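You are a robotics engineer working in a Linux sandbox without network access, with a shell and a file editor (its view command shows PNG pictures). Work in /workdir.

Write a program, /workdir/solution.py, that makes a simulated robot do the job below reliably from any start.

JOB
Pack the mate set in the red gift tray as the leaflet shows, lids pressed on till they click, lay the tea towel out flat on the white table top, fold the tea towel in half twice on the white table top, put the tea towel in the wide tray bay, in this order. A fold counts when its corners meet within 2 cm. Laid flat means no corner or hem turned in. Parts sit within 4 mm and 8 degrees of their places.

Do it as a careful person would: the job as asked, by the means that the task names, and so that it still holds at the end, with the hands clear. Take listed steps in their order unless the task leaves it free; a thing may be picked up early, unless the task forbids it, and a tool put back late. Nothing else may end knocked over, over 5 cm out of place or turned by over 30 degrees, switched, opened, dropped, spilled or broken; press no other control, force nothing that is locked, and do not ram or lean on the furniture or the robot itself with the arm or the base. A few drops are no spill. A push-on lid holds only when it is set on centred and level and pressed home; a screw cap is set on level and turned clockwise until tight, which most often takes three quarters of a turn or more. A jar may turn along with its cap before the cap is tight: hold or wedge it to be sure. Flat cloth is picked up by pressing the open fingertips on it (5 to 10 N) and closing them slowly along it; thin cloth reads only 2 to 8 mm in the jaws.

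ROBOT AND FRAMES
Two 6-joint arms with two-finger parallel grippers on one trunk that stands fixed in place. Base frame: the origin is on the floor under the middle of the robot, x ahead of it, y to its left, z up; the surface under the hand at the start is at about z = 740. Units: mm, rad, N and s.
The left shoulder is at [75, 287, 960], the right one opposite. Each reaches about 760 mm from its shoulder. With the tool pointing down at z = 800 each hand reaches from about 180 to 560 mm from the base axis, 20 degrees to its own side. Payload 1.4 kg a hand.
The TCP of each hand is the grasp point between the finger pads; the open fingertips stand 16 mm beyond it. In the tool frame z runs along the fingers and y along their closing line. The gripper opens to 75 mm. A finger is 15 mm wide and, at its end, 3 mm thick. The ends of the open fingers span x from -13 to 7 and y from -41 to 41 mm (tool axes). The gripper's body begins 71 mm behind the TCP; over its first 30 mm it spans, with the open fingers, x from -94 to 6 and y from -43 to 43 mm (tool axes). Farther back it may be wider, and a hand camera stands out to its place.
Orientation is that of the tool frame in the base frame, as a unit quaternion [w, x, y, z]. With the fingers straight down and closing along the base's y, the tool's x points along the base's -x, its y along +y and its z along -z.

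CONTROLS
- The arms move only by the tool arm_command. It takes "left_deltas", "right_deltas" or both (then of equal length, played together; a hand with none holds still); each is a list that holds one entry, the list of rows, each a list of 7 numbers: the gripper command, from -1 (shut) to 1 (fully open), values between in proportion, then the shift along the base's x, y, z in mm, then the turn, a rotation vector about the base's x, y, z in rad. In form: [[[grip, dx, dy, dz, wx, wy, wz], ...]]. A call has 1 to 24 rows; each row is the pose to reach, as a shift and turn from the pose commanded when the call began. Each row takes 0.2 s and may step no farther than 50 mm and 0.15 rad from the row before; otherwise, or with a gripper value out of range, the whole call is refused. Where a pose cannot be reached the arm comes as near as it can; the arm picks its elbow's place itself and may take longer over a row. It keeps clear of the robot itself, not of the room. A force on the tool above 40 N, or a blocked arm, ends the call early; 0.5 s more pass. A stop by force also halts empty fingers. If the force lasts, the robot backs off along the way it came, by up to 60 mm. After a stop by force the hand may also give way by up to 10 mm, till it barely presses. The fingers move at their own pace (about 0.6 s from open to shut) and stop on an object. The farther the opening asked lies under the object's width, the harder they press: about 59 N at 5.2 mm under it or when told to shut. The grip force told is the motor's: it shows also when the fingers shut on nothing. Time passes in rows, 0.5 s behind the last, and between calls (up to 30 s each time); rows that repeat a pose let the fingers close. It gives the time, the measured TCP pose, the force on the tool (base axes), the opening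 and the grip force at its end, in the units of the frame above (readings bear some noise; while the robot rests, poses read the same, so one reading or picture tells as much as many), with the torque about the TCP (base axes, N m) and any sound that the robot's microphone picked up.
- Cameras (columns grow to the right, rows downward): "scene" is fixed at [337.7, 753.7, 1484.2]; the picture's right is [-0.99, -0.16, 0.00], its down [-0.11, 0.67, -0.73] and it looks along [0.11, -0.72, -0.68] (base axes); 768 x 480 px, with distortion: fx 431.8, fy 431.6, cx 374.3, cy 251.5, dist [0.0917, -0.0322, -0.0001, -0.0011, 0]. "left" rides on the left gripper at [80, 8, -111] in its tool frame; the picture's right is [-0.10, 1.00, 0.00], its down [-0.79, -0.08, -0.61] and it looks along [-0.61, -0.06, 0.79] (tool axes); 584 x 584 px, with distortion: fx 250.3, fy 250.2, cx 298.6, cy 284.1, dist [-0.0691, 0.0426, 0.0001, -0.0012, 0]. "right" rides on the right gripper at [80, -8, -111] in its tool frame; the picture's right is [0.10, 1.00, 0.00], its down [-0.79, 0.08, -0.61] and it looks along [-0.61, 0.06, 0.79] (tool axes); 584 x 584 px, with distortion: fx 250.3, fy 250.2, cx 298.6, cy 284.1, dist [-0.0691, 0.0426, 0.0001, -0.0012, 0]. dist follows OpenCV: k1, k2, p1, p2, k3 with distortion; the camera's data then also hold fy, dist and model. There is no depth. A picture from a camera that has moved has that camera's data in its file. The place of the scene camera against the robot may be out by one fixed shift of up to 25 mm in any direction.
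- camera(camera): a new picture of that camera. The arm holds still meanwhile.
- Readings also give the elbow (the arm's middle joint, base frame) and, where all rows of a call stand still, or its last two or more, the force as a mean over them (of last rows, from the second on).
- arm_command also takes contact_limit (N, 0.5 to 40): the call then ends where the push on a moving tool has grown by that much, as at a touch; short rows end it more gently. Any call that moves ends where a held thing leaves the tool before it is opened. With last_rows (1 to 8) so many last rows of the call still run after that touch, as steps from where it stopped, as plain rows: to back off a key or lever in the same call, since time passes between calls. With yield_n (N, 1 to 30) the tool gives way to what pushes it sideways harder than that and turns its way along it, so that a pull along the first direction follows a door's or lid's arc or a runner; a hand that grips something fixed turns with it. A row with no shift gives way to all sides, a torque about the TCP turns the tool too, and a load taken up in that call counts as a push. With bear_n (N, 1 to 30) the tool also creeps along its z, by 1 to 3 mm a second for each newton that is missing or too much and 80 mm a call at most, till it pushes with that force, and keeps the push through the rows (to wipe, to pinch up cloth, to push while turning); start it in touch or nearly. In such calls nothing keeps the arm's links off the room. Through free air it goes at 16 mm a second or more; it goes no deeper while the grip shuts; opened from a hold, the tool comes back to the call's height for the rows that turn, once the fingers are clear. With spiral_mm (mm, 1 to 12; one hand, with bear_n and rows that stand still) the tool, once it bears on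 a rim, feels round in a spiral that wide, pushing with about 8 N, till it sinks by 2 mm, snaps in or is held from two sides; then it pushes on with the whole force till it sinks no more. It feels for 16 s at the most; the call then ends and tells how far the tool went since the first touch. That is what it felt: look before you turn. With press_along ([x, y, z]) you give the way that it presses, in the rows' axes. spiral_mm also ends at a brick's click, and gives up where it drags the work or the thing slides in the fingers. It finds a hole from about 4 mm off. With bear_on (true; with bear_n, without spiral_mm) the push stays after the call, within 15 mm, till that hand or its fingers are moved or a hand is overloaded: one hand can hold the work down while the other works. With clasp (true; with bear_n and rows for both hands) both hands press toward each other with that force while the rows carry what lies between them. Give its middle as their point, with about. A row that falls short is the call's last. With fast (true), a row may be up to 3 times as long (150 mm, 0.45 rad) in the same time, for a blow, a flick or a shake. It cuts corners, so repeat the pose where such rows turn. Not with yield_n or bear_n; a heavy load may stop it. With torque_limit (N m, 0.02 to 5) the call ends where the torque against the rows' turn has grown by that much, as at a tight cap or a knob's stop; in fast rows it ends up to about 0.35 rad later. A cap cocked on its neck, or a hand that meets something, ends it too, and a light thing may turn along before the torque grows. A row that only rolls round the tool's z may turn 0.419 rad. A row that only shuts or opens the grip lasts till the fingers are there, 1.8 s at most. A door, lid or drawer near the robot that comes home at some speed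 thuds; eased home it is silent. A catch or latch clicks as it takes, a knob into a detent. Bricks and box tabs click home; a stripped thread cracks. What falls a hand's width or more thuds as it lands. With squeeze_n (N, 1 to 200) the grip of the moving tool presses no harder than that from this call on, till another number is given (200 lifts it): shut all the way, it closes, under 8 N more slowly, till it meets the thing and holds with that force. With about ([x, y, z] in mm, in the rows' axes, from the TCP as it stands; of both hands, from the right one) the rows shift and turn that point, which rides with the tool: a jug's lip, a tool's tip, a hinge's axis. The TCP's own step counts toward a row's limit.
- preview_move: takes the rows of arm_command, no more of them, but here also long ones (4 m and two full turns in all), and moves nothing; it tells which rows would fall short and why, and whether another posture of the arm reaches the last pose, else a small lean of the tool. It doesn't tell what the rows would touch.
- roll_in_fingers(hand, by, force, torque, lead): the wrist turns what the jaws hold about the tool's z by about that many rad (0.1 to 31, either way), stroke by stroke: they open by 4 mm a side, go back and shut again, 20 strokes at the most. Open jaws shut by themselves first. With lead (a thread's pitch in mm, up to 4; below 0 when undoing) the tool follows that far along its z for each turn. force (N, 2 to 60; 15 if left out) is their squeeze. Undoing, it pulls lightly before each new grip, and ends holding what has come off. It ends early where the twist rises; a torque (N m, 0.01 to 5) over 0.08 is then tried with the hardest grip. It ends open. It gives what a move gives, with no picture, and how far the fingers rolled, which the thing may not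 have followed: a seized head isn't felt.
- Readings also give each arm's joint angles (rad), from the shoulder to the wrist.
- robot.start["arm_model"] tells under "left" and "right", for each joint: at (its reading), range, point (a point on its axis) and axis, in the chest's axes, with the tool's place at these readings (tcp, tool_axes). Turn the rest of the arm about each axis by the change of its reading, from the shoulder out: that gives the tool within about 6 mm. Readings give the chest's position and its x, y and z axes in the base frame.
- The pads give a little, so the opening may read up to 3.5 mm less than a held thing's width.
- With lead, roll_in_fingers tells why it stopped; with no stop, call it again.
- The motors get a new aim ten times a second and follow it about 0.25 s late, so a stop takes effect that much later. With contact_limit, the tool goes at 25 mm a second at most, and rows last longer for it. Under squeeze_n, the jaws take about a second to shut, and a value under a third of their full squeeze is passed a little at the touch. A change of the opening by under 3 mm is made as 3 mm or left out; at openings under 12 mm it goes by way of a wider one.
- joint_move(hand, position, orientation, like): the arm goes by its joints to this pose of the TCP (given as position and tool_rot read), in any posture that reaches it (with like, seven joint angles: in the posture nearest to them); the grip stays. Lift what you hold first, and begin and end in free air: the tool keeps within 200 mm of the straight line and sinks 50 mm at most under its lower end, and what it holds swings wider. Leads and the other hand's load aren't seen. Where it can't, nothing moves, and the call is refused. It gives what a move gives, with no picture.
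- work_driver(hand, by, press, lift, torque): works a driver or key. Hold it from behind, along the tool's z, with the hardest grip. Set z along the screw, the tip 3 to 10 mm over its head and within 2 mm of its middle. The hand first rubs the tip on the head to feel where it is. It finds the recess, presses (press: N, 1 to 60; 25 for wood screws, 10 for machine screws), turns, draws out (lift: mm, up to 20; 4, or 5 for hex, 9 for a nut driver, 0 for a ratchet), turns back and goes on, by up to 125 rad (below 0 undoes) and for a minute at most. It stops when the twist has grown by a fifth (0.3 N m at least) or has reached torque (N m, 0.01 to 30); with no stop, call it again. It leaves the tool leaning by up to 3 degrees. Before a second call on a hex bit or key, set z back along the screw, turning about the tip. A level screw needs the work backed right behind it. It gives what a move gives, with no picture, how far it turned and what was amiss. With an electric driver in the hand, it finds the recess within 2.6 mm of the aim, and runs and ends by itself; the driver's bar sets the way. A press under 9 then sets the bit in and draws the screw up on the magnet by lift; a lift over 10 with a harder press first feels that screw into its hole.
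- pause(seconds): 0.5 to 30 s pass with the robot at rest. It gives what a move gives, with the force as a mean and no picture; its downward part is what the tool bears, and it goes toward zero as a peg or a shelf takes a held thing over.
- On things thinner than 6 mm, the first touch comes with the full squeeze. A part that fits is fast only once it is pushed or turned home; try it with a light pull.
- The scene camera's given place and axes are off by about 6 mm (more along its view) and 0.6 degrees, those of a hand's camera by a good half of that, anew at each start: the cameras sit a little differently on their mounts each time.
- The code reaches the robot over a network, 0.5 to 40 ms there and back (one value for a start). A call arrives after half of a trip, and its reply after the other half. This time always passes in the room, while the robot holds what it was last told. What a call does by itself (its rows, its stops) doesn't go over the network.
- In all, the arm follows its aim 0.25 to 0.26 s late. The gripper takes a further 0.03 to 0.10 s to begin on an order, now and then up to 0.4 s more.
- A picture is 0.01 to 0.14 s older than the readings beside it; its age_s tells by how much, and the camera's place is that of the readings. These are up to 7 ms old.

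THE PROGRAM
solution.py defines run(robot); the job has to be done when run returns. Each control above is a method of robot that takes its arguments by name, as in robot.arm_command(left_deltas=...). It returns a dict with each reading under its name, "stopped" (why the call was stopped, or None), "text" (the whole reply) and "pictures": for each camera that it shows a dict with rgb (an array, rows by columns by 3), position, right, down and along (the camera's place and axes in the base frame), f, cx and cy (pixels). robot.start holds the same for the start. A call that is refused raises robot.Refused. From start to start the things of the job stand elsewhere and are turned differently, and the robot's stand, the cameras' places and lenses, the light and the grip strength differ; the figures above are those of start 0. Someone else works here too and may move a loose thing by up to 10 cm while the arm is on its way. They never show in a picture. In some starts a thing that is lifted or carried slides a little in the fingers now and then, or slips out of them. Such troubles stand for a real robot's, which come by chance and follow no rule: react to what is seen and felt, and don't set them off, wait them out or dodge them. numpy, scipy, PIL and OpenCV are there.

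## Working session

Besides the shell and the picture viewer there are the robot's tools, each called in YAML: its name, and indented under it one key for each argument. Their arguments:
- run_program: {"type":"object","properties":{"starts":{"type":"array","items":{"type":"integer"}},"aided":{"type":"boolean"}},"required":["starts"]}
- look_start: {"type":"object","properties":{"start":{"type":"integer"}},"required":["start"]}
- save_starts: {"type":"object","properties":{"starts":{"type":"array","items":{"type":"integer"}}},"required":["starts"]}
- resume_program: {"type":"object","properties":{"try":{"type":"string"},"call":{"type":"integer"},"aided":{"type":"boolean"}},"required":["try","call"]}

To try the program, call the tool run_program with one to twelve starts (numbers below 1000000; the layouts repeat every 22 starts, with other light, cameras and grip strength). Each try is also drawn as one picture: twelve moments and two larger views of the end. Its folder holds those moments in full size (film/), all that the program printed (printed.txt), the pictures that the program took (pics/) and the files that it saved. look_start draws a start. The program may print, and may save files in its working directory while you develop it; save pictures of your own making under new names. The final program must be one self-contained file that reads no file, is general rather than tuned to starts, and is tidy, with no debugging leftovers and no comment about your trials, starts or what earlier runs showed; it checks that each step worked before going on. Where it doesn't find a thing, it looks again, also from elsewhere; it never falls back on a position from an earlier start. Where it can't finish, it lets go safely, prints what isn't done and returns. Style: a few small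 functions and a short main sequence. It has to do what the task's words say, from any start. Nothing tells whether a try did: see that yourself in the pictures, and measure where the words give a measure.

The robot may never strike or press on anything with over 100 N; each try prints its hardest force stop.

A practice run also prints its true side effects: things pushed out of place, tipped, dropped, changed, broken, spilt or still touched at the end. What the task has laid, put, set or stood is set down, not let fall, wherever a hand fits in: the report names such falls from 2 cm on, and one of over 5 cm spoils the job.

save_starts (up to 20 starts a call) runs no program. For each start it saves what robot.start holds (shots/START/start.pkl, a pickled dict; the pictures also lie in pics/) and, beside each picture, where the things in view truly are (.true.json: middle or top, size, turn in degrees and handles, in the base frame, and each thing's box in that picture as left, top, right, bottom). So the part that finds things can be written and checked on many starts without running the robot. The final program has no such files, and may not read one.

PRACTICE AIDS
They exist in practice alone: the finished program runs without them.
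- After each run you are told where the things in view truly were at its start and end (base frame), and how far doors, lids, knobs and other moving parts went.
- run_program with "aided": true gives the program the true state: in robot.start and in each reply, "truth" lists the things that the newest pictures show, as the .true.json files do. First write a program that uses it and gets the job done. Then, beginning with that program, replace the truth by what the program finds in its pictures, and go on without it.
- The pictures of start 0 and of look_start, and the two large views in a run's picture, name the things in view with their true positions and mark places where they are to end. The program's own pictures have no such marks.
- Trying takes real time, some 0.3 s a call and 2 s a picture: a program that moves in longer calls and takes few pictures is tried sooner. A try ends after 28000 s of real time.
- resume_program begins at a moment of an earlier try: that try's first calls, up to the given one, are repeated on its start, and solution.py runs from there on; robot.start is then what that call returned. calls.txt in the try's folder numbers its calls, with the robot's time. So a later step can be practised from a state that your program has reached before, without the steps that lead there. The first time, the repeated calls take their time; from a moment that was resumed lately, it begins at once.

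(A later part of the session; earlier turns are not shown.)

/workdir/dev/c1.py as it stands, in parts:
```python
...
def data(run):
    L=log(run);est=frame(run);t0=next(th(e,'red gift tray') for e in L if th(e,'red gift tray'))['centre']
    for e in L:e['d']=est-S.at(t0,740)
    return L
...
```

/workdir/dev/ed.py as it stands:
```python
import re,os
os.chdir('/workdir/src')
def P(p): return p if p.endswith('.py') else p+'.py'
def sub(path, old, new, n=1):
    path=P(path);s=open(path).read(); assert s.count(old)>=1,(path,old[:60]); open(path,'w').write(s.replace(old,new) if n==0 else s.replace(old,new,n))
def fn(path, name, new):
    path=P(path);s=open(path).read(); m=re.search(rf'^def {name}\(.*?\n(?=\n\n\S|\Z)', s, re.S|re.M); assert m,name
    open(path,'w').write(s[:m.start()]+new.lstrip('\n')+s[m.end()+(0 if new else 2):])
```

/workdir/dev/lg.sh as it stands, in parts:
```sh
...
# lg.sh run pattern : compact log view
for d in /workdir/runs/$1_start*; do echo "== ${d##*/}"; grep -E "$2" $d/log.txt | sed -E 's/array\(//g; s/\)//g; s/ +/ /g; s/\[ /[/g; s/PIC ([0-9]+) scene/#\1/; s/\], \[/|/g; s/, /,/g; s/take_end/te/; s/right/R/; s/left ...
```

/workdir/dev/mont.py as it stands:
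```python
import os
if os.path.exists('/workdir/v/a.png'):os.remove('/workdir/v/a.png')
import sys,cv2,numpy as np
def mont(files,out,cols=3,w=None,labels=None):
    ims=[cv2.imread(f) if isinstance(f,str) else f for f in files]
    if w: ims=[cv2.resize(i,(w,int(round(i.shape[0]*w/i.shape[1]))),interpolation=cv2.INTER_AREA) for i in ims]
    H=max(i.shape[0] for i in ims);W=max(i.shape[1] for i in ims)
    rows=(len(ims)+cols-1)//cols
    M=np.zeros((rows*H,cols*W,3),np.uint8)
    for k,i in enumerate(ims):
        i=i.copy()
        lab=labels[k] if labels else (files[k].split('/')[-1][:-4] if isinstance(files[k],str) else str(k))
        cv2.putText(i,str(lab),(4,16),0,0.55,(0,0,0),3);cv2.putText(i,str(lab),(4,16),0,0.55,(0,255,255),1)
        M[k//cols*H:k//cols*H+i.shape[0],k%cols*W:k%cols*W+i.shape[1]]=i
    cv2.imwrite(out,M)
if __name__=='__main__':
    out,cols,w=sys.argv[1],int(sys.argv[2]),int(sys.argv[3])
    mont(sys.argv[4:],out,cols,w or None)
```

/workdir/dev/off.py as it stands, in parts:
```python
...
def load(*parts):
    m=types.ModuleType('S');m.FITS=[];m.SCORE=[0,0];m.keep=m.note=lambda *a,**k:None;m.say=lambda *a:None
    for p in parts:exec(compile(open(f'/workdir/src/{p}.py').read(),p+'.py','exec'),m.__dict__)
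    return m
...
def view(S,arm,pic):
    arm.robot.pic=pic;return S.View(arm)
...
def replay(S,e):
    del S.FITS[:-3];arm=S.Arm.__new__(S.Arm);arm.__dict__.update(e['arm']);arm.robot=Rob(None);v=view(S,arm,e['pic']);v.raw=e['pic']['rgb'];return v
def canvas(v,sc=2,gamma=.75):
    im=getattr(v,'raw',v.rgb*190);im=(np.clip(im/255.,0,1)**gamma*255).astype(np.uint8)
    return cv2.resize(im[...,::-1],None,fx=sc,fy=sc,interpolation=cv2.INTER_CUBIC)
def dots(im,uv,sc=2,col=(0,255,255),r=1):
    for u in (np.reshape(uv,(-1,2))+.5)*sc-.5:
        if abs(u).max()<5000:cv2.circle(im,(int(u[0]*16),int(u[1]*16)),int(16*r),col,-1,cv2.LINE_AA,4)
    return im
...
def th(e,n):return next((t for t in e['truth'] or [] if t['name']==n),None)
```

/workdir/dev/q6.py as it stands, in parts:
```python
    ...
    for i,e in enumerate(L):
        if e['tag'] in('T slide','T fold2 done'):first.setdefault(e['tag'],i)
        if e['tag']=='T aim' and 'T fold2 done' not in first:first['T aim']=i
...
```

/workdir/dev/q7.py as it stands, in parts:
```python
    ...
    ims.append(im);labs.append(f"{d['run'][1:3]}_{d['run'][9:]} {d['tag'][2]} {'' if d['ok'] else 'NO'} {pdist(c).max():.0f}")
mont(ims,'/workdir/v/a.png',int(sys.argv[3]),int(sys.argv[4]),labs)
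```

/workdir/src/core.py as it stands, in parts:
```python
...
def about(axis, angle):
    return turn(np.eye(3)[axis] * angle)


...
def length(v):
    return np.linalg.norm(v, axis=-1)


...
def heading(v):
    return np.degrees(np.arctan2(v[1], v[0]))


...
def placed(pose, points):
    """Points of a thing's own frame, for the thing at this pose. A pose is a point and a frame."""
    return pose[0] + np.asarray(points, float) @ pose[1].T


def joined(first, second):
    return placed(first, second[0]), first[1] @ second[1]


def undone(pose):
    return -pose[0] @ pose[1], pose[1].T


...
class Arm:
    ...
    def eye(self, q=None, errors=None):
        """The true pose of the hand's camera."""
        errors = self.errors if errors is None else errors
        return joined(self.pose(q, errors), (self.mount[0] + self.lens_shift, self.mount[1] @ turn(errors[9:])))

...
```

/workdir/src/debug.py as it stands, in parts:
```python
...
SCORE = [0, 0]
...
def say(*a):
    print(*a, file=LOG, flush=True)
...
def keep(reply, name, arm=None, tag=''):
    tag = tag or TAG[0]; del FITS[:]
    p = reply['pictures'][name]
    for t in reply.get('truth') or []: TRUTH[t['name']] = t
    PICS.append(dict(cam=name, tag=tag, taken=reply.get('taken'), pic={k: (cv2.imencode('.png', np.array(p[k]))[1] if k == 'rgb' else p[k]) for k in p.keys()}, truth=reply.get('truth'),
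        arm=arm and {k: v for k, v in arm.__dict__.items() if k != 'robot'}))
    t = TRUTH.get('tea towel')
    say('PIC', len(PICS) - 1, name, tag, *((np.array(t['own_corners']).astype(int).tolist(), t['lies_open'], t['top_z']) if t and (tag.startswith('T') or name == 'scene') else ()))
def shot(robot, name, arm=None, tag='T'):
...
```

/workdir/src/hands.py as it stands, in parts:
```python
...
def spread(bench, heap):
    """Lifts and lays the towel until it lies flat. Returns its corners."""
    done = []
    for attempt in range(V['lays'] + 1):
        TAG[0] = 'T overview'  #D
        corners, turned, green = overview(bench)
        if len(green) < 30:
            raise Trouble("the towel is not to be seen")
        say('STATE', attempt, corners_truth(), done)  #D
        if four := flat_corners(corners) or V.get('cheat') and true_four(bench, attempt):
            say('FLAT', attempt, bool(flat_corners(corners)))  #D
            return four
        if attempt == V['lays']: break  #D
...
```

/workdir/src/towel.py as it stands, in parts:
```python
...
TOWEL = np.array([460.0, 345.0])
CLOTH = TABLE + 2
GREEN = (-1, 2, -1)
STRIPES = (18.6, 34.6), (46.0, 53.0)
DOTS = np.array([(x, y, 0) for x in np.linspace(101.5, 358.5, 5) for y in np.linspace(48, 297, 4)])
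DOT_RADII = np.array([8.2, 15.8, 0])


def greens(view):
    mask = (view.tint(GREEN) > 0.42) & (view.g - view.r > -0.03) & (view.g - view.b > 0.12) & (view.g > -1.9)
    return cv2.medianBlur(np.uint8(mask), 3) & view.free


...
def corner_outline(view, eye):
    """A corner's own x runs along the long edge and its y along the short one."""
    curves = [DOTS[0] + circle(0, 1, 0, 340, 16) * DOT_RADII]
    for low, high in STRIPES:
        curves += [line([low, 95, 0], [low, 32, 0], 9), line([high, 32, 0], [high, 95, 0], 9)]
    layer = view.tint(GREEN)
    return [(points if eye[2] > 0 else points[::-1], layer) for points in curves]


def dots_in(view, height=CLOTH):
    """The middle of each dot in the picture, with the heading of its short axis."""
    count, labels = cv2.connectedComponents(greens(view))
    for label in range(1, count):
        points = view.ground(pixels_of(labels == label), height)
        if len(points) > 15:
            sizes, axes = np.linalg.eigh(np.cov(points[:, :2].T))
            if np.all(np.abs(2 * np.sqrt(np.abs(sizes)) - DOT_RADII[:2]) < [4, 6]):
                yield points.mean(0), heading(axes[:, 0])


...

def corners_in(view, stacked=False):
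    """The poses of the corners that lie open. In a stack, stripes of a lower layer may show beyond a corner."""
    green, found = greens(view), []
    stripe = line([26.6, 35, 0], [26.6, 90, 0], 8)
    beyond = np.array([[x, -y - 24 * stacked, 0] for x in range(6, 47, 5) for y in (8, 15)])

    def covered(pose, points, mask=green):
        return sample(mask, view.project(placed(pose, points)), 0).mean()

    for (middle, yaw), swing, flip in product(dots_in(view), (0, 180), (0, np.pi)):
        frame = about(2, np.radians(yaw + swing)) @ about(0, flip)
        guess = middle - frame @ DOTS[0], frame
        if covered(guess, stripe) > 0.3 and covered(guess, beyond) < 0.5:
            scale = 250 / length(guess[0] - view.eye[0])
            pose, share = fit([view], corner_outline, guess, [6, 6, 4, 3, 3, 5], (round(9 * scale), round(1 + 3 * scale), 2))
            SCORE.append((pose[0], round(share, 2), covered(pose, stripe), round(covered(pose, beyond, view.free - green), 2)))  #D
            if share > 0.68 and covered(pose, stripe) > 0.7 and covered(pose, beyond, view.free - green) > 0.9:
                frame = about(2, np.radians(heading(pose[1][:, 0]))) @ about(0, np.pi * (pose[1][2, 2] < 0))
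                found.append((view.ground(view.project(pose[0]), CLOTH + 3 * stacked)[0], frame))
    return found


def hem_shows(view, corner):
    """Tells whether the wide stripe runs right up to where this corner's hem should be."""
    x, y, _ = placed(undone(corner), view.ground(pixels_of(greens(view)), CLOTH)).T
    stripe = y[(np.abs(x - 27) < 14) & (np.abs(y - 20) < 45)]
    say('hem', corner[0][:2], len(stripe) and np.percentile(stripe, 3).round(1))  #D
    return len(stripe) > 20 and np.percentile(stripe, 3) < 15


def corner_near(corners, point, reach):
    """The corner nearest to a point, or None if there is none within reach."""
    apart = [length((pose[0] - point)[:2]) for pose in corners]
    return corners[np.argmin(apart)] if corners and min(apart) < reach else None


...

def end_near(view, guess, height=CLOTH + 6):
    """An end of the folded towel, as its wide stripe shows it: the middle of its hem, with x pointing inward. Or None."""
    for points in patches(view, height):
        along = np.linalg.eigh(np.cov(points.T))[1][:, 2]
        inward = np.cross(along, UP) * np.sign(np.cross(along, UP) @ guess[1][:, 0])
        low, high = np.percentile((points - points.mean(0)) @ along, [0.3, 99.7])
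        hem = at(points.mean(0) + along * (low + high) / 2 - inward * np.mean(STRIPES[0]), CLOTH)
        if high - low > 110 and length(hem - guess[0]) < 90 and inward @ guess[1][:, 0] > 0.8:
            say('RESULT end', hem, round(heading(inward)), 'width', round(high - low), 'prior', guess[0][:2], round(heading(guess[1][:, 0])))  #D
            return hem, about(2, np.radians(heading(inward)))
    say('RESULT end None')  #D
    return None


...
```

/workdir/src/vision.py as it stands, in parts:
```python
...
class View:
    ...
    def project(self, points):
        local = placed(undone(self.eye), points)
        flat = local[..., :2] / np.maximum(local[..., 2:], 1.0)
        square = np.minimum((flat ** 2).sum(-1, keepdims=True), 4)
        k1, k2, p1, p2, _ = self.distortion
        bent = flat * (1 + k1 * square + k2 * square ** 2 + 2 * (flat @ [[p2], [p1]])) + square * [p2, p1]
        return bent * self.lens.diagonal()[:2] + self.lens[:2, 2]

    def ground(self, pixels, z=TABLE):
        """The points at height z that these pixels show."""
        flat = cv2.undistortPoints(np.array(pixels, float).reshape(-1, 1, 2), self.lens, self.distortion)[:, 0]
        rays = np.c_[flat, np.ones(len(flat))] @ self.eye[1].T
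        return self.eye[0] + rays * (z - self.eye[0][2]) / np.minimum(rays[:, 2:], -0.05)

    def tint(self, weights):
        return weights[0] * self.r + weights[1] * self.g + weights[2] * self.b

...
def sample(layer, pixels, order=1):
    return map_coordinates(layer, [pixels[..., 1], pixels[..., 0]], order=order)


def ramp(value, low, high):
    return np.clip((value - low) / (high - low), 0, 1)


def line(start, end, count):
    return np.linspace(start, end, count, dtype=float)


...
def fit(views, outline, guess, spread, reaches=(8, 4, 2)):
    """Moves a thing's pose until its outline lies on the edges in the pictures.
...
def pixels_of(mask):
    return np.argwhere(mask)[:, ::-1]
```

```bash
cd /workdir && for r in runs/049_start*; do echo "== $r"; awk '/^  t[0-9]/{t=$1} /^(STATE|FLAT|RESULT (lay|fold1 done|fold2 done|held|turned|on rim|bay|NOT|hems|laid |edge))/{print t,$0}' $r/log.txt | sed 's/RESULT //; s/np.float64//g' | cut -c1-150; done 2>&1 | head -190
```

```text
== runs/049_start36
t37.1 STATE 0 (array([-297., -490., -209., -244., -274., -239.]), array([741., 741., 741., 741.]), 0.2, 819.0) []
t168.2 lay near 459
t186.2 STATE 1 (array([ -92., -120., -195.,  -24., -351., -133.]), array([750., 741., 741., 741.]), 0.42, 782.0) ['near']
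t249.2 lay near 354
t267.1 STATE 2 (array([-100., -113., -265.,    8., -295.,  -23.]), array([742., 741., 741., 741.]), 0.52, 777.0) ['near', 'near']
t327.0 lay near 386
t345.0 STATE 3 (array([-104., -130., -299.,  -19., -249.,   -3.]), array([742., 742., 741., 741.]), 0.46, 787.0) ['near', 'near', 'near']
== runs/049_start37
t37.7 STATE 0 (array([-306., -497., -241., -242., -315., -287.]), array([741., 741., 748., 741.]), 0.17, 820.0) []
t197.0 STATE 1 (array([-164., -296., -211., -226., -144.,  -59.]), array([741., 741., 742., 741.]), 0.37, 793.0) ['near']
t328.3 lay far 399
t347.1 STATE 2 (array([ -33., -194., -179., -289., -136.,  -46.]), array([741., 741., 745., 745.]), 0.57, 771.0) ['near', 'far']
t421.0 lay near 515
t461.8 lay near 369
t480.7 STATE 3 (array([  11.,   -3., -104.,    5.,  -53.,   -2.]), array([741., 742., 741., 748.]), 0.88, 767.0) ['near', 'far', 'near']
== runs/049_start38
t37.9 STATE 0 (array([-298., -488., -227., -231., -292., -266.]), array([741., 741., 741., 741.]), 0.18, 815.0) []
t140.4 lay near 381
t158.9 STATE 1 (array([  1., -17., -16., -27., -30., -27.]), array([741., 743., 741., 741.]), 0.93, 757.0) ['near']
t209.2 lay far 387
t228.7 STATE 2 (array([ 12.,   9., -17.,   2.,  -6.,   4.]), array([741., 741., 745., 741.]), 0.98, 757.0) ['near', 'far']
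t228.7 FLAT 2 True
t289.2 hems [459, 431] [459, 451]
t291.4 laid 389 03:[-5,-31,13] 12:[-2,26,2] 32:[-12,469,6] max 469
t308.3 fold1 done 03:[-5,-31,13] 12:[-2,26,2] 32:[-12,469,6] max 469
t312.5 edge 703.0389604423638 way 145 03:[3,-16,1] 12:[-1,1,2] 32:[-14,472,1] max 472
t323.8 edge 703.0389604423638 way 8 03:[2,-15,2] 12:[-1,1,2] 32:[2,476,0] max 476
t333.4 edge 703.0389604423638 way 1 03:[3,-13,3] 12:[-1,1,2] 32:[2,475,-2] max 475
t347.0 held 2.5 35 10
t362.7 fold2 done 03:[4,-3,-2] 12:[0,1,2] 32:[0,10,6] max 12 757.0
t376.9 turned 53 03:[-3,-4,-1] 12:[1,0,2] 32:[10,1,6] max 12
t386.5 turned 7 03:[-3,-3,-1] 12:[1,1,2] 32:[10,1,6] max 12
t395.7 turned 5 03:[-3,-4,-1] 12:[0,1,2] 32:[9,1,6] max 11
t407.6 held 55.4 35 4
== runs/049_start39
t37.6 STATE 0 (array([-298., -488., -225., -228., -291., -259.]), array([741., 741., 746., 741.]), 0.18, 823.0) []
t168.9 STATE 1 (array([-298., -488., -221., -232., -286., -258.]), array([741., 741., 743., 748.]), 0.18, 822.0) ['near']
t300.9 STATE 2 (array([-298., -488., -221., -232., -286., -258.]), array([741., 741., 743., 748.]), 0.18, 822.0) ['near', 'near']
t495.7 lay near 341
t514.0 STATE 3 (array([-110., -366.,  -60., -116., -252., -348.]), array([747., 753., 741., 741.]), 0.59, 777.0) ['near', 'near', 'near']
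== runs/049_start40
t38.0 STATE 0 (array([-310., -482., -224., -240., -301., -261.]), array([741., 741., 750., 741.]), 0.19, 821.0) []
t126.2 lay near 382
t145.3 STATE 1 (array([ 10.,   9., -15.,   1.,  -4.,   6.]), array([741., 743., 741., 748.]), 0.97, 752.0) ['near']
t145.3 FLAT 1 False
t203.8 hems [456, 453] [451, 469]
t206.2 laid 397 03:[-11,-20,16] 12:[-3,35,2] 32:[19,467,0] max 467
t223.3 fold1 done 03:[-11,-20,16] 12:[-3,35,2] 32:[19,467,0] max 467
t227.5 edge 703.5562102038691 way 149 03:[-9,4,0] 12:[-1,4,4] 32:[23,474,0] max 478
t238.9 edge 703.5562102038691 way 20 03:[-7,3,2] 12:[-1,4,4] 32:[28,473,0] max 476
t248.8 edge 703.5562102038691 way 5 03:[-7,3,1] 12:[-2,4,4] 32:[28,473,0] max 476
t261.4 held 2.3 35 10
t277.2 fold2 done 03:[-4,-10,-3] 12:[-2,4,5] 32:[0,19,11] max 22 763.0
t291.7 turned 61 03:[8,-7,-3] 12:[-5,0,5] 32:[-18,8,12] max 23
t303.4 turned 7 03:[7,-8,-4] 12:[-5,0,5] 32:[-17,9,12] max 23
t313.3 turned 4 03:[7,-8,-4] 12:[-5,0,5] 32:[-17,9,12] max 23
t323.1 held 4.9 35 40
t340.6 on rim 03:[6,-8,-8] 12:[6,7,4] 32:[-3,15,16] max 22
t350.2 bay [  0.6 -87.3] 0 03:[4,-7,-8] 12:[6,7,4] 32:[-1,13,17] max 21 800.0
t360.7 bay [ 0.6 -3.4] 0 03:[5,-8,-5] 12:[7,6,4] 32:[-2,13,12] max 18 803.0
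== runs/049_start41
t38.0 STATE 0 (array([-300., -477., -228., -248., -296., -247.]), array([741., 741., 741., 741.]), 0.18, 813.0) []
t133.5 lay near 377
t152.3 STATE 1 (array([ 6.,  7., -9.,  2., -2.,  5.]), array([741., 741., 741., 744.]), 0.97, 751.0) ['near']
t152.3 FLAT 1 True
t224.2 hems [449, 410] [460, 412]
t226.3 laid 384 03:[8,-46,18] 12:[-19,12,4] 32:[-58,469,0] max 473
t241.4 fold1 done 03:[8,-46,18] 12:[-19,12,4] 32:[-58,469,0] max 473
t245.4 edge 699.8657005313069 way 123 03:[23,-23,0] 12:[-20,-22,0] 32:[-55,474,0] max 497
t256.2 edge 699.8657005313069 way 1 03:[23,-16,16] 12:[-21,-22,0] 32:[-46,464,-23] max 487
t270.2 held 3.1 35 10
t287.1 fold2 done 03:[25,14,2] 12:[-21,-21,0] 32:[-25,-51,0] max 57 769.0
t301.7 turned 67 03:[-3,27,2] 12:[13,-28,0] 32:[37,-38,0] max 53
t312.2 turned 5 03:[-3,27,2] 12:[13,-27,0] 32:[37,-37,0] max 52
t325.6 held 59.5 35 40
== runs/049_start42
t37.1 STATE 0 (array([-311., -503., -231., -235., -310., -279.]), array([741., 741., 746., 741.]), 0.16, 823.0) []
t175.4 lay near 561
t218.5 lay near 382
t236.8 STATE 1 (array([  -1.,  -42., -100.,  -82.,  -52.,    7.]), array([748., 747., 749., 742.]), 0.78, 765.0) ['near']
t311.0 lay far 392
t330.4 STATE 2 (array([10., 12.,  5.,  0.,  7.,  9.]), array([741., 742., 745., 742.]), 1.0, 749.0) ['near', 'far']
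t330.4 FLAT 2 True
t397.5 hems [439, None] [436, 472]
t399.6 laid 424 03:[-2,-30,-2] 12:[15,6,-21] 32:[-19,-432,-19] max 469
t416.2 fold1 done 03:[-2,-30,-2] 12:[15,6,-21] 32:[-19,-432,-19] max 469
t420.5 edge 700.3028588417744 way 132 03:[-7,-30,-9] 12:[15,9,-7] 32:[-11,-427,2] max 467
t431.5 edge 700.3028588417744 way 6 03:[-9,-29,-10] 12:[18,6,-7] 32:[-20,-434,3] max 471
t441.1 edge 700.3028588417744 way 2 03:[-9,-30,-10] 12:[17,6,-8] 32:[-19,-434,3] max 472
t454.0 held 2.4 35 10
t469.5 fold2 done 03:[-9,-29,-8] 12:[13,-3,6] 32:[3,23,-13] max 34 775.0
t484.8 turned 89 03:[-24,-33,-4] 12:[7,-9,2] 32:[20,-2,-16] max 41
t494.8 turned 7 03:[-23,-32,-4] 12:[6,-9,2] 32:[20,-2,-16] max 40
t504.0 turned -10 03:[-23,-33,-4] 12:[7,-9,2] 32:[20,-2,-16] max 40
t513.2 turned 7 03:[-24,-32,-5] 12:[7,-9,1] 32:[21,-2,-16] max 40
t532.2 held 56.5 35 4
== runs/049_start43
t37.8 STATE 0 (array([-300., -481., -227., -243., -295., -260.]), array([741., 741., 741., 741.]), 0.19, 819.0) []
t133.6 lay near 386
t152.2 STATE 1 (array([ -41.,  -68., -135.,    3.,  -82.,  -39.]), array([741., 744., 741., 741.]), 0.87, 773.0) ['near']
t205.7 lay far 381
t224.8 STATE 2 (array([  6.,   7., -10.,   3., -21., -17.]), array([741., 743., 741., 741.]), 0.99, 755.0) ['near', 'far']
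t224.8 FLAT 2 True
t281.1 hems [435, 402] [441, 419]
t283.1 laid 383 03:[10,-36,-4] 12:[-6,27,2] 32:[-23,469,19] max 470
t300.0 fold1 done 03:[10,-36,-4] 12:[-6,27,2] 32:[-23,469,19] max 470
t304.3 edge 700.7352254347469 way 165 03:[3,-7,0] 12:[-8,-2,3] 32:[-21,474,3] max 476
t315.8 edge 700.7352254347469 way 1 03:[4,-6,0] 12:[-7,-2,3] 32:[0,476,2] max 478
t328.5 held 1.6 35 4
t344.0 fold2 done 03:[-30,177,26] 12:[-5,-2,3] 32:[-8,19,4] max 203 778.0
t359.1 turned 59 03:[176,54,26] 12:[-2,5,3] 32:[24,20,4] max 215
t369.1 turned 7 03:[180,35,25] 12:[-3,5,3] 32:[25,17,5] max 215
t378.3 turned 5 03:[181,34,25] 12:[-3,5,3] 32:[25,17,5] max 216
t388.5 held 58.8 35 4
== runs/049_start44
t37.6 STATE 0 (array([-298., -484., -233., -240., -300., -270.]), array([741., 741., 749., 741.]), 0.17, 822.0) []
t134.7 lay near 378
t153.3 STATE 1 (array([  5.,  10., -18.,   3., -26., -13.]), array([741., 741., 741., 741.]), 0.96, 756.0) ['near']
t153.3 FLAT 1 True
t201.8 hems [450, 442] [454, 453]
t204.8 laid 395 03:[-3,-23,12] 12:[-5,35,2] 32:[6,471,0] max 471
t221.7 fold1 done 03:[-3,-23,12] 12:[-5,35,2] 32:[6,471,0] max 471
t226.0 edge 700.8604299983724 way 128 03:[2,2,6] 12:[-4,2,2] 32:[14,475,0] max 477
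t238.0 edge 700.8604299983724 way 6 03:[2,2,5] 12:[-3,2,2] 32:[22,472,0] max 475
t247.8 edge 700.8604299983724 way 1 03:[2,2,6] 12:[-3,2,2] 32:[21,472,-1] max 475
t261.4 held 2.3 35 7
t277.0 fold2 done 03:[1,-7,-3] 12:[-4,2,2] 32:[-4,12,8] max 15 760.0
t292.6 turned 79 03:[7,-3,-4] 12:[-3,-2,2] 32:[-12,8,8] max 16
t303.2 turned 14 03:[7,-4,-4] 12:[-3,-1,2] 32:[-11,11,8] max 17
t313.1 turned 3 03:[6,-5,-4] 12:[-3,-1,2] 32:[-10,13,8] max 18
t323.8 held 53.8 35 40
== runs/049_start45
t38.0 STATE 0 (array([-319., -494., -235., -247., -322., -274.]), array([741., 741., 759., 741.]), 0.16, 825.0) []
t178.4 lay near 522
t293.4 lay near 285
t311.8 STATE 1 (array([-249., -181.,  -24.,  -95., -200., -136.]), array([758., 741., 744., 742.]), 0.65, 770.0) ['near']
t432.5 lay near 533
t474.3 lay near 394
t492.8 STATE 2 (array([-219.,  -29., -105.,  -12., -446.,  -11.]), array([745., 761., 745., 747.]), 0.42, 766.0) ['near', 'near']
t555.4 lay far 491
t575.0 STATE 3 (array([ -77.,  -67.,  -13.,  -38., -463.,  -47.]), array([776., 773., 759., 741.]), 0.5, 778.0) ['near', 'near', 'far']
== runs/049_start46
t37.8 STATE 0 (array([-304., -491., -225., -235., -296., -269.]), array([741., 741., 741., 741.]), 0.18, 819.0) []
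t137.5 lay near 385
t156.7 STATE 1 (array([  5., -74.,  -0., -98.,  11.,  -4.]), array([741., 743., 741., 745.]), 0.92, 759.0) ['near']
t227.8 lay far 391
t247.2 STATE 2 (array([ 4., 11., -3.,  3., -2.,  7.]), array([741., 743., 742., 744.]), 0.98, 750.0) ['near', 'far']
t247.2 FLAT 2 True
t301.5 hems [448, None] [450, 446]
t305.5 laid 398 03:[-1,-23,4] 12:[-2,32,2] 32:[-7,472,0] max 472
t320.7 fold1 done 03:[-1,-23,4] 12:[-2,32,2] 32:[-7,472,0] max 472
t325.2 edge 704.0778116209921 way 156 03:[-2,-19,5] 12:[-1,9,5] 32:[-4,469,0] max 469
t337.9 edge 704.0778116209921 way 4 03:[-1,-15,13] 12:[0,9,5] 32:[23,473,-11] max 474
t350.8 held 2.5 35 28
t367.6 fold2 done 03:[71,-58,3] 12:[0,8,6] 32:[-68,82,4] max 107 765.0
t383.2 turned 54 03:[-53,-75,3] 12:[8,1,6] 32:[77,74,4] max 107
t393.1 turned 3 03:[-52,-75,3] 12:[8,2,6] 32:[76,75,4] max 107
t405.5 held 59.0 35 22
== runs/049_start47
t38.4 STATE 0 (array([-303., -491., -233., -245., -304., -273.]), array([741., 741., 782., 741.]), 0.17, 825.0) []
t132.7 lay near 354
t151.3 STATE 1 (array([-140., -116.,    1., -138., -107.,  -13.]), array([741., 753., 742., 741.]), 0.7, 780.0) ['near']
t207.6 lay far 359
t226.9 STATE 2 (array([-12.,   2.,   2., -51., -38.,   6.]), array([741., 741., 743., 741.]), 0.96, 762.0) ['near', 'far']
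t226.9 FLAT 2 True
```

```bash
cd /workdir/dev && cat > e61.py <<'EOF'
from ed import *
# ---- towel.py
sub('towel', '''GREEN = (-1, 2, -1)
''', '''GREEN, CREAM = (-1, 2, -1), (3, 4, -6)
''')
sub('towel', '''DOTS = np.array([(x, y, 0) for x in np.linspace(101.5, 358.5, 5) for y in np.linspace(48, 297, 4)])
DOT_RADII = np.array([8.2, 15.8, 0])
''', '''FIRST_DOT, DOT_RADII = np.array([101.5, 48, 0]), np.array([8.2, 15.8, 0])
TURNED, EARED, OPEN = range(3)
Corner = namedtuple("Corner", "point frame openness")  # its x runs along the long edge and its y along the short one
''')
sub('towel', '''    """A corner's own x runs along the long edge and its y along the short one."""
    curves = [DOTS[0] + circle''', '''    curves = [FIRST_DOT + circle''')
sub('towel', 'def dots_in(view, height=CLOTH):', 'def dots_in(view):')
sub('towel', 'points = view.ground(pixels_of(labels == label), height)\n        if len(points) > 15', 'points = view.ground(pixels_of(labels == label), CLOTH)\n        if len(points) > 15')
fn('towel', 'by_dots', '''def patch(view, layer, pose, xs, ys):
    """A layer of the picture on a millimetre grid that spans these x and y of a pose's own frame."""
    grid = np.stack(np.meshgrid(np.arange(*xs), np.arange(*ys), [0], indexing="ij"), -1)[:, :, 0]
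    return sample(layer, view.project(placed(pose, grid)))


def openness(view, pose):
    """TURNED if the wide stripe ends short of the corner's hem, EARED if the table shows where its tip should be."""
    x, y = np.argwhere(patch(view, greens(view), pose, (0, 40), (-25, 65))).T - [[0], [25]]
    end = np.percentile(y[(x > 17) & (x < 36)], 3)
    if end > 15:
        return TURNED
    tip, cream = joined(pose, ([np.percentile(x[y > end + 19], 3) - 19, end - 1, 0], np.eye(3))), view.tint(CREAM)
    table = np.median([*patch(view, cream, tip, (-14, -6), (-12, 25)).flat, *patch(view, cream, tip, (-14, 14), (-14, -6)).flat])
    cloth = np.percentile(patch(view, cream, tip, (58, 70), (4, 30)), 70)
    SCORE.append(round((patch(view, cream, tip, (3, 11), (4, 12)).mean() - table) / (cloth - table), 2))  #D
    return OPEN if patch(view, cream, tip, (3, 11), (4, 12)).mean() - table > 0.3 * (cloth - table) else EARED
''')
fn('towel', 'corners_in', '''def corners_in(view):
    """The corners that the picture shows, found by their stripes and their first dot."""
    green, found = greens(view), []
    stripe = line([26.6, 35, 0], [26.6, 90, 0], 8)
    beyond = np.array([[x, y, 0] for x in range(6, 47, 5) for y in (-32, -39)])

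    def covered(pose, points, mask=green):
        return sample(mask, view.project(placed(pose, points)), 0).mean()

    for (middle, yaw), swing, flip in product(dots_in(view), (0, 180), (0, np.pi)):
        frame = about(2, np.radians(yaw + swing)) @ about(0, flip)
        guess = middle - frame @ FIRST_DOT, frame
        if covered(guess, stripe) > 0.3 and covered(guess, beyond) < 0.5:
            scale = 250 / length(guess[0] - view.eye[0])
            pose, share = fit([view], corner_outline, guess, [6, 6, 4, 3, 3, 5], (round(9 * scale), round(1 + 3 * scale), 2))
            frame = about(2, np.radians(heading(pose[1][:, 0]))) @ about(0, np.pi * (pose[1][2, 2] < 0))
            pose = view.ground(view.project(pose[0]), CLOTH + 2)[0], frame
            if share > 0.68 and covered(pose, stripe) > 0.7 and covered(pose, beyond, view.free - green) > 0.9:
                found.append(Corner(*pose, openness(view, pose)))
    return found
''')
fn('towel', 'hem_shows', '''def corner_under(view, top):
    """Where the corner under this one lies, as told by what shows of the lower layer and by the width of the fold."""
    y = np.argwhere(patch(view, greens(view), top, (-15, 65), (-50, 225)))[:, 1] - 50
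    rim, crease = np.percentile(y, [0.4, 99.6])
    cream = patch(view, view.tint(CREAM), top, (-45, 6), (12, 40)).mean(1)
    table, cloth = np.median(cream[:15]), np.percentile(patch(view, view.tint(CREAM), top, (60, 75), (10, 70)), 60)
    beyond = 1.3 * (ramp((cream[10:] - table) / max(cloth - table, 0.1), 0.25, 0.55).sum() - 6)
    say('under', round(beyond, 1), rim, crease)  #D
    return placed(top, [-max(beyond, 0), rim if rim < -3 else max(2 * crease - TOWEL[1], 0), 0])
''')
sub('towel', 'apart = [length((pose[0] - point)[:2]) for pose in corners]', 'apart = [length((corner.point - point)[:2]) for corner in corners]')
sub('towel', 'length(hem - guess[0]) < 90 and inward @ guess[1][:, 0] > 0.8', 'length((hem - guess[0])[:2]) < 120 and inward @ guess[1][:, 0] > 0.5')
sub('towel', 'def end_near(view, guess, height=CLOTH + 6):', 'def end_near(view, guess, height):')
EOF
python3 e61.py; cd ..; cat dev/c1.py; cat src/exp.py
```

```text
from off import *
import re,os
S=load('core','vision','tray')
np.set_printoptions(precision=2)
def frame(run):
    t=open(glob.glob(f'/workdir/runs/{run}')[0]+'/log.txt').read();m=re.search(r'^cal \[([^\]]*)\]',t,re.M)
    if not m:return frame(max(r for r in map(os.path.basename,glob.glob('/workdir/runs/*_'+run.split('_')[1])) if r<run))
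    return np.array(m.group(1).split(),float)
N={'green yerba tin':('tin','green'),'pink sugar tin':('tin','pink'),'orange coffee tin':('tin','orange'),'wooden mate cup':('cup','cup'),'green tin lid':('lid','green'),'pink tin lid':('lid','pink'),'orange tin lid':('lid','orange')}
def data(run):
    L=log(run);est=frame(run);t0=next(th(e,'red gift tray') for e in L if th(e,'red gift tray'))['centre']
    for e in L:e['d']=est-S.at(t0,740)
    return L
if __name__=='__main__':
  C={};im=np.full((600,900,3),255,np.uint8)
  for s in(0,3,7,12):
    for e in data(f'008_start{s}')[8:]:
        if not e['tag'].startswith(('survey','hover','near','up','done')):continue
        v=replay(S,e)
        for t in e['truth']:
            if t['name'] in N and t['tilt']<12:
                c=t['centre']+e['d'];u=S.unit(S.at(v.eye[0]-c,0));k=N[t['name']]
                P=c+np.array([u*27+[0,0,z] for z in(-15,15,20)]) if k[0]!='lid' else S.circle(c+[0,0,8],12,count=6)
                if v.shows(P).all():
                    uv=v.project(P);C.setdefault(k,[]).append([np.median(S.sample(l,uv)) for l in(v.r-v.g,v.g-v.b,v.r)])
            if t['name']=='mate set board':
                P=np.array([t['centre']+e['d']+[-72,y,-12] for y in(-190,-30,60,130)])
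                if v.shows(P).all():C.setdefault(('board',),[]).append([np.median(S.sample(l,v.project(P))) for l in(v.r-v.g,v.g-v.b,v.r)])
        sub=(v.free>0)&(np.random.rand(584,584)<.004)
        for a,b,c in zip((v.r-v.g)[sub],(v.g-v.b)[sub],v.raw[sub]):cv2.circle(im,(int(450+a*250),int(430-b*200)),1,tuple(int(x) for x in c[::-1]),-1)
  for k,c in C.items():print(k,len(c),np.percentile(c,[8,50,92],axis=0).T.round(2).tolist())
  for a in np.arange(-1.5,2.1,.5):cv2.line(im,(int(450+a*250),0),(int(450+a*250),600),(200,200,200));cv2.line(im,(0,int(430-a*200)),(900,int(430-a*200)),(200,200,200))
  cv2.imwrite('../v/a.png',im)

class Desk: pass
V = dict(lays=4)
def fresh(robot):
    L, R = Arm(robot, 'left'), Arm(robot, 'right')
    TAG[0] = 'cal'; say('start', start_no())
    b = Desk(); b.left, b.right = L, R
    b.tray = calibrate(R)
    move(R, [330, -580, 1000], facing(-30, 10))
    calibrate(L, b.tray)
    b.d = b.tray[0] - at(TRUTH['red gift tray']['centre'], TABLE)
    b.tray_edge = b.tray[0][1] + 212
    b.right_edge = max(b.tray[0][1] + 212 + 50, -70)
    return b
def rel(): c = corners(); return (c - c.mean(0)).round().astype(int).tolist()
def corners_truth():
    c = corners(); return (pdist(c[:, :2]) - pdist([[0, 0], [465, 0], [465, 349], [0, 349]])).round(), c[:, 2], TRUTH['tea towel']['lies_open'], TRUTH['tea towel']['top_z']
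def pairs():
    c = corners(); return ' '.join(f"{i}{j}:{(c[i] - c[j]).astype(int).tolist()}" for i, j in ((0, 3), (1, 2), (3, 2))).replace(', ', ',') + f' max {pdist(c).max():.0f}'
BENCH = []
def true_corner(point, stacked, reach=70):
    c = corners() + BENCH[0].d; near = [p for p in c if length((p - point)[:2]) < reach] or [point]
    p = max(near, key=lambda p: p[2]) if stacked else min(near, key=lambda p: p[2]); right = p[1] < BENCH[0].tray_edge + 330
    return at(p, CLOTH), about(2, np.radians(90 if right else -90)) @ about(0, np.pi * right)
def true_four(b, attempt):
    miss, _, lies, _ = corners_truth()
    if lies < 0.93 or np.abs(miss).max() > (30 if attempt > 1 else 20): return None
    c = corners() + b.d; c = c[np.argsort(c[:, 0])]; c = [*sorted(c[:2], key=lambda p: p[1]), *sorted(c[2:], key=lambda p: p[1])]
    return [(at(p, CLOTH), about(2, np.radians(90 if k % 2 == 0 else -90)) @ about(0, np.pi * (k in (0, 3)))) for k, p in enumerate(c)]
```

```bash
cd /workdir/dev && cat off.py | head -40; cat > q9.py <<'EOF'
from c1 import *
S=load('core','vision','tray','towel')
np.set_printoptions(precision=1,suppress=True,linewidth=200)
import sys
for run in sys.argv[1:]:
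    L=data(run);L=[e for e in L if e['cam']!='scene']
    ov=[e for e in L if e['tag']=='T overview']
    for k in range(4,len(ov),4):
        seen=[]
        for e in ov[k:k+4]:
            v=replay(S,e);del S.SCORE[:]
            seen+=[(S.length(c.point-v.eye[0]),c) for c in S.corners_in(v)]
        t=[th(e,'tea towel') for e in ov[k:k+4] if th(e,'tea towel')][0];C=np.array(t['own_corners'])+e['d']
        out=[]
        for j in range(4):
            near=sorted([(d,c) for d,c in seen if S.length((c.point-C[j])[:2])<70],key=lambda s:s[0])
            if near:c=near[0][1];o=S.placed(S.undone(c),C[j]);out.append(f"{j}:{''.join('TEO'[c.openness] for d,c in near)}({o[0]:.0f},{o[1]:.0f},z{C[j][2]-741:.0f})")
        print(run,k//4,t['lies_open'],*out)
    for e in L:
        if e['tag'] in('T aim','T slide','T fold2 done'):
            v=replay(S,e);t=th(e,'tea towel');C=np.array(t['own_corners'])+e['d']
            for c in S.corners_in(v):
                if S.length(c.point-v.eye[0])<400:
                    u=S.corner_under(v,c);near=[j for j in range(4) if S.length((C[j]-c.point)[:2])<70]
                    print('   ',e['tag'],'TEO'[c.openness],'under',S.placed(S.undone(c),u)[:2],'true',{j:S.placed(S.undone(c),C[j])[:2].round().astype(int).tolist() for j in near})
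EOF
python3 q9.py 049_start38 049_start40 049_start41 049_start42 049_start43 049_start44 049_start46 049_start47 049_start37
```

```text
"""offline harness: load src parts, rebuild Views from logs"""
import sys,pickle,cv2,glob,types,numpy as np
from mont import mont
np.set_printoptions(precision=1,suppress=True,linewidth=200)
def load(*parts):
    m=types.ModuleType('S');m.FITS=[];m.SCORE=[0,0];m.keep=m.note=lambda *a,**k:None;m.say=lambda *a:None
    for p in parts:exec(compile(open(f'/workdir/src/{p}.py').read(),p+'.py','exec'),m.__dict__)
    return m
class Rob:
    def __init__(s,start):s.start=start;s.pic=None
    def camera(s,camera):return dict(pictures={camera:s.pic})
def start(n):return pickle.load(open(f'/workdir/shots/{n}/start.pkl','rb'))
def view(S,arm,pic):
    arm.robot.pic=pic;return S.View(arm)
def log(run):
    L=pickle.load(open(glob.glob(f'/workdir/runs/{run}')[0]+'/log.pkl','rb'))
    for e in L:
        if e['pic']['rgb'].ndim<3:e['pic']['rgb']=cv2.imdecode(e['pic']['rgb'],1)
    return L
def replay(S,e):
    del S.FITS[:-3];arm=S.Arm.__new__(S.Arm);arm.__dict__.update(e['arm']);arm.robot=Rob(None);v=view(S,arm,e['pic']);v.raw=e['pic']['rgb'];return v
def canvas(v,sc=2,gamma=.75):
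    im=getattr(v,'raw',v.rgb*190);im=(np.clip(im/255.,0,1)**gamma*255).astype(np.uint8)
    return cv2.resize(im[...,::-1],None,fx=sc,fy=sc,interpolation=cv2.INTER_CUBIC)
def dots(im,uv,sc=2,col=(0,255,255),r=1):
    for u in (np.reshape(uv,(-1,2))+.5)*sc-.5:
        if abs(u).max()<5000:cv2.circle(im,(int(u[0]*16),int(u[1]*16)),int(16*r),col,-1,cv2.LINE_AA,4)
    return im
def drawfit(S,v,pose,sc=2,im=None,k=-1):
    im=canvas(v,sc) if im is None else im;found,hit=S.FITS[k];i=0
    for w,P,px,n in found:
        h=hit[i:i+len(P)];i+=len(P)
        if w is v:uv=v.project(S.placed(pose,P));dots(im,uv[h],sc,(0,255,0));dots(im,uv[~h],sc,(255,0,255))
    return im
def crop(im,uv,r,sc=2):
    u,w=(np.array(uv)*sc).astype(int);r=int(r*sc);return cv2.getRectSubPix(im,(2*r,2*r),(float(u),float(w)))
def th(e,n):return next((t for t in e['truth'] or [] if t['name']==n),None)
049_start38 1 0.93 0:OOOO(4,-12,z0) 1:OO(-9,-6,z2)
049_start38 2 0.98 0:OOOO(7,-25,z0) 1:OOOO(-11,-8,z0) 2:O(-3,5,z4) 3:O(5,22,z0)
    T slide O under [-3.  0.] true {0: [19, -16], 3: [3, -14]}
    T slide O under [-18.6   0. ] true {0: [17, -18], 3: [2, -16]}
    T slide O under [-28.8   0. ] true {0: [17, -19], 3: [4, -16]}
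    T aim O under [-0.7  0. ] true {1: [-6, -9], 2: [-7, -10]}
    T aim O under [-1.6  0. ] true {1: [-5, -10], 2: [-6, -11]}
    T fold2 done O under [-10.5   9. ] true {0: [-9, -7], 1: [-15, -3], 2: [-16, -3], 3: [-6, -3]}
049_start40 1 0.97 0:OO(4,-7,z0) 1:OOOO(-11,-7,z2) 2:O(-6,-11,z0)
    T slide O under [  0. -10.] true {0: [10, -17], 3: [14, -26]}
    T slide O under [ 0. -9.] true {0: [12, -19], 3: [14, -27]}
    T slide O under [-3.1 -9. ] true {0: [12, -20], 3: [15, -27]}
    T aim O under [-5.6 -5. ] true {1: [-7, -14], 2: [-11, -16]}
    T aim O under [-5.7  0. ] true {1: [-7, -11], 2: [-11, -13]}
    T fold2 done O under [-18.7  11. ] true {0: [-14, 4], 1: [-19, 2], 2: [-23, 0], 3: [-4, 0]}
049_start41 1 0.97 0:OOOO(-0,-8,z0) 1:OOOO(-3,-7,z0) 2:O(-6,-4,z0)
    T slide O under [-23.2   1. ] true {0: [4, -8], 3: [-20, 14]}
    T slide O under [0.  3.8] true {0: [6, -9], 3: [-10, 14]}
    T aim O under [  0. -18.] true {1: [-4, -7], 2: [19, -27]}
    T aim O under [  0. -18.] true {1: [-4, -6], 2: [18, -26]}
    T fold2 done O under [  0. -13.] true {0: [14, -22], 1: [29, 0], 2: [51, -20], 3: [-1, 2]}
049_start42 1 0.78 1:E(11,8,z6) 2:OOOO(6,-13,z8) 3:OOTO(-9,1,z1)
049_start42 2 1.0 0:O(-12,1,z0) 1:O(0,18,z1) 2:OOOO(1,-15,z4) 3:OOOO(-4,-13,z1)
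    T slide O under [ -8.6 -21. ] true {1: [-2, -33], 2: [5, -15]}
    T slide O under [ -1.6 -22. ] true {1: [0, -32], 2: [6, -15]}
    T aim O under [ 0.  -5.8] true {0: [-6, 5], 3: [24, -4]}
    T aim O under [-0.5 -5. ] true {0: [-5, 5], 3: [25, -3]}
    T fold2 done O under [0. 0.] true {0: [-9, 22], 1: [-6, 3], 2: [-3, 16], 3: [20, 13]}
049_start43 1 0.87 1:OOTO(-10,-3,z3) 2:O(-11,-2,z0)
049_start43 2 0.99 0:OOOO(8,-24,z0) 1:OOOO(-9,-16,z2) 2:O(-10,5,z0) 3:E(27,27,z0)
    T fold2 done O under [-23.4  -7. ] true {1: [-26, -16], 2: [-24, -21], 3: [-5, -12]}
049_start44 1 0.96 0:OOOO(1,-7,z0) 1:OOOO(-5,-10,z0) 2:O(-8,-4,z0) 3:E(29,18,z0)
    T slide O under [0. 0.] true {0: [7, -14], 3: [9, -12]}
    T slide O under [0. 0.] true {0: [8, -15], 3: [10, -13]}
    T slide O under [0. 0.] true {0: [8, -15], 3: [10, -13]}
    T aim O under [-3.  0.] true {1: [-7, -7], 2: [-9, -10]}
    T aim O under [-2.6  0. ] true {1: [-5, -7], 2: [-7, -10]}
    T fold2 done O under [-8.8  9. ] true {0: [-11, 2], 1: [-14, 2], 2: [-16, -2], 3: [-4, 3]}
049_start46 1 0.92 0:OOOO(4,-3,z0) 1:OOOO(-7,-12,z2) 3:O(7,-3,z4)
049_start46 2 0.98 0:OOOO(2,-11,z0) 1:OOOO(-2,-9,z2) 2:O(-11,8,z1) 3:O(9,3,z3)
    T slide O under [-16.4   1. ] true {0: [8, -5], 3: [-11, -5]}
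    T slide O under [-14.9   1. ] true {0: [7, -6], 3: [-8, -5]}
    T aim O under [-7.4 -4. ] true {1: [-4, -9], 2: [-13, -10]}
    T aim O under [-7.3 -4. ] true {1: [-3, -8], 2: [-12, -8]}
049_start47 1 0.7 0:OOOO(2,-9,z0)
049_start47 2 0.96 0:OOOO(4,-13,z0) 1:OE(15,29,z0) 2:O(-6,5,z2) 3:O(6,3,z0)
049_start37 1 0.37
049_start37 2 0.57 0:OOO(6,6,z0) 1:OEO(-28,61,z0) 2:OETT(-7,5,z4)
049_start37 3 0.88 0:OOO(2,-10,z0) 1:OOO(-8,-2,z1) 2:E(7,-13,z0)
```

```bash
cd /workdir/dev && cat > q10.py <<'EOF'
from c1 import *
S=load('core','vision','tray','towel')
np.set_printoptions(precision=1,suppress=True,linewidth=200)
ims=[]
for run,k in (('049_start41',1),('049_start40',1),('049_start46',1)):
    L=data(run);ov=[e for e in L if e['tag']=='T overview' and e['cam']!='scene']
    for e in (ov[4*k],ov[4*k+3]):
        v=replay(S,e);im=canvas(v,1);im[v.free==0]//=2
        for c in S.corners_in(v):dots(im,v.project(c.point),1,(0,0,255),3)
        for m,y in S.dots_in(v):dots(im,v.project(m),1,(255,0,0),2)
        ims.append(im)
mont(ims,'/workdir/v/a.png',3,500)
EOF
python3 q10.py
```

```text
(no output)
```

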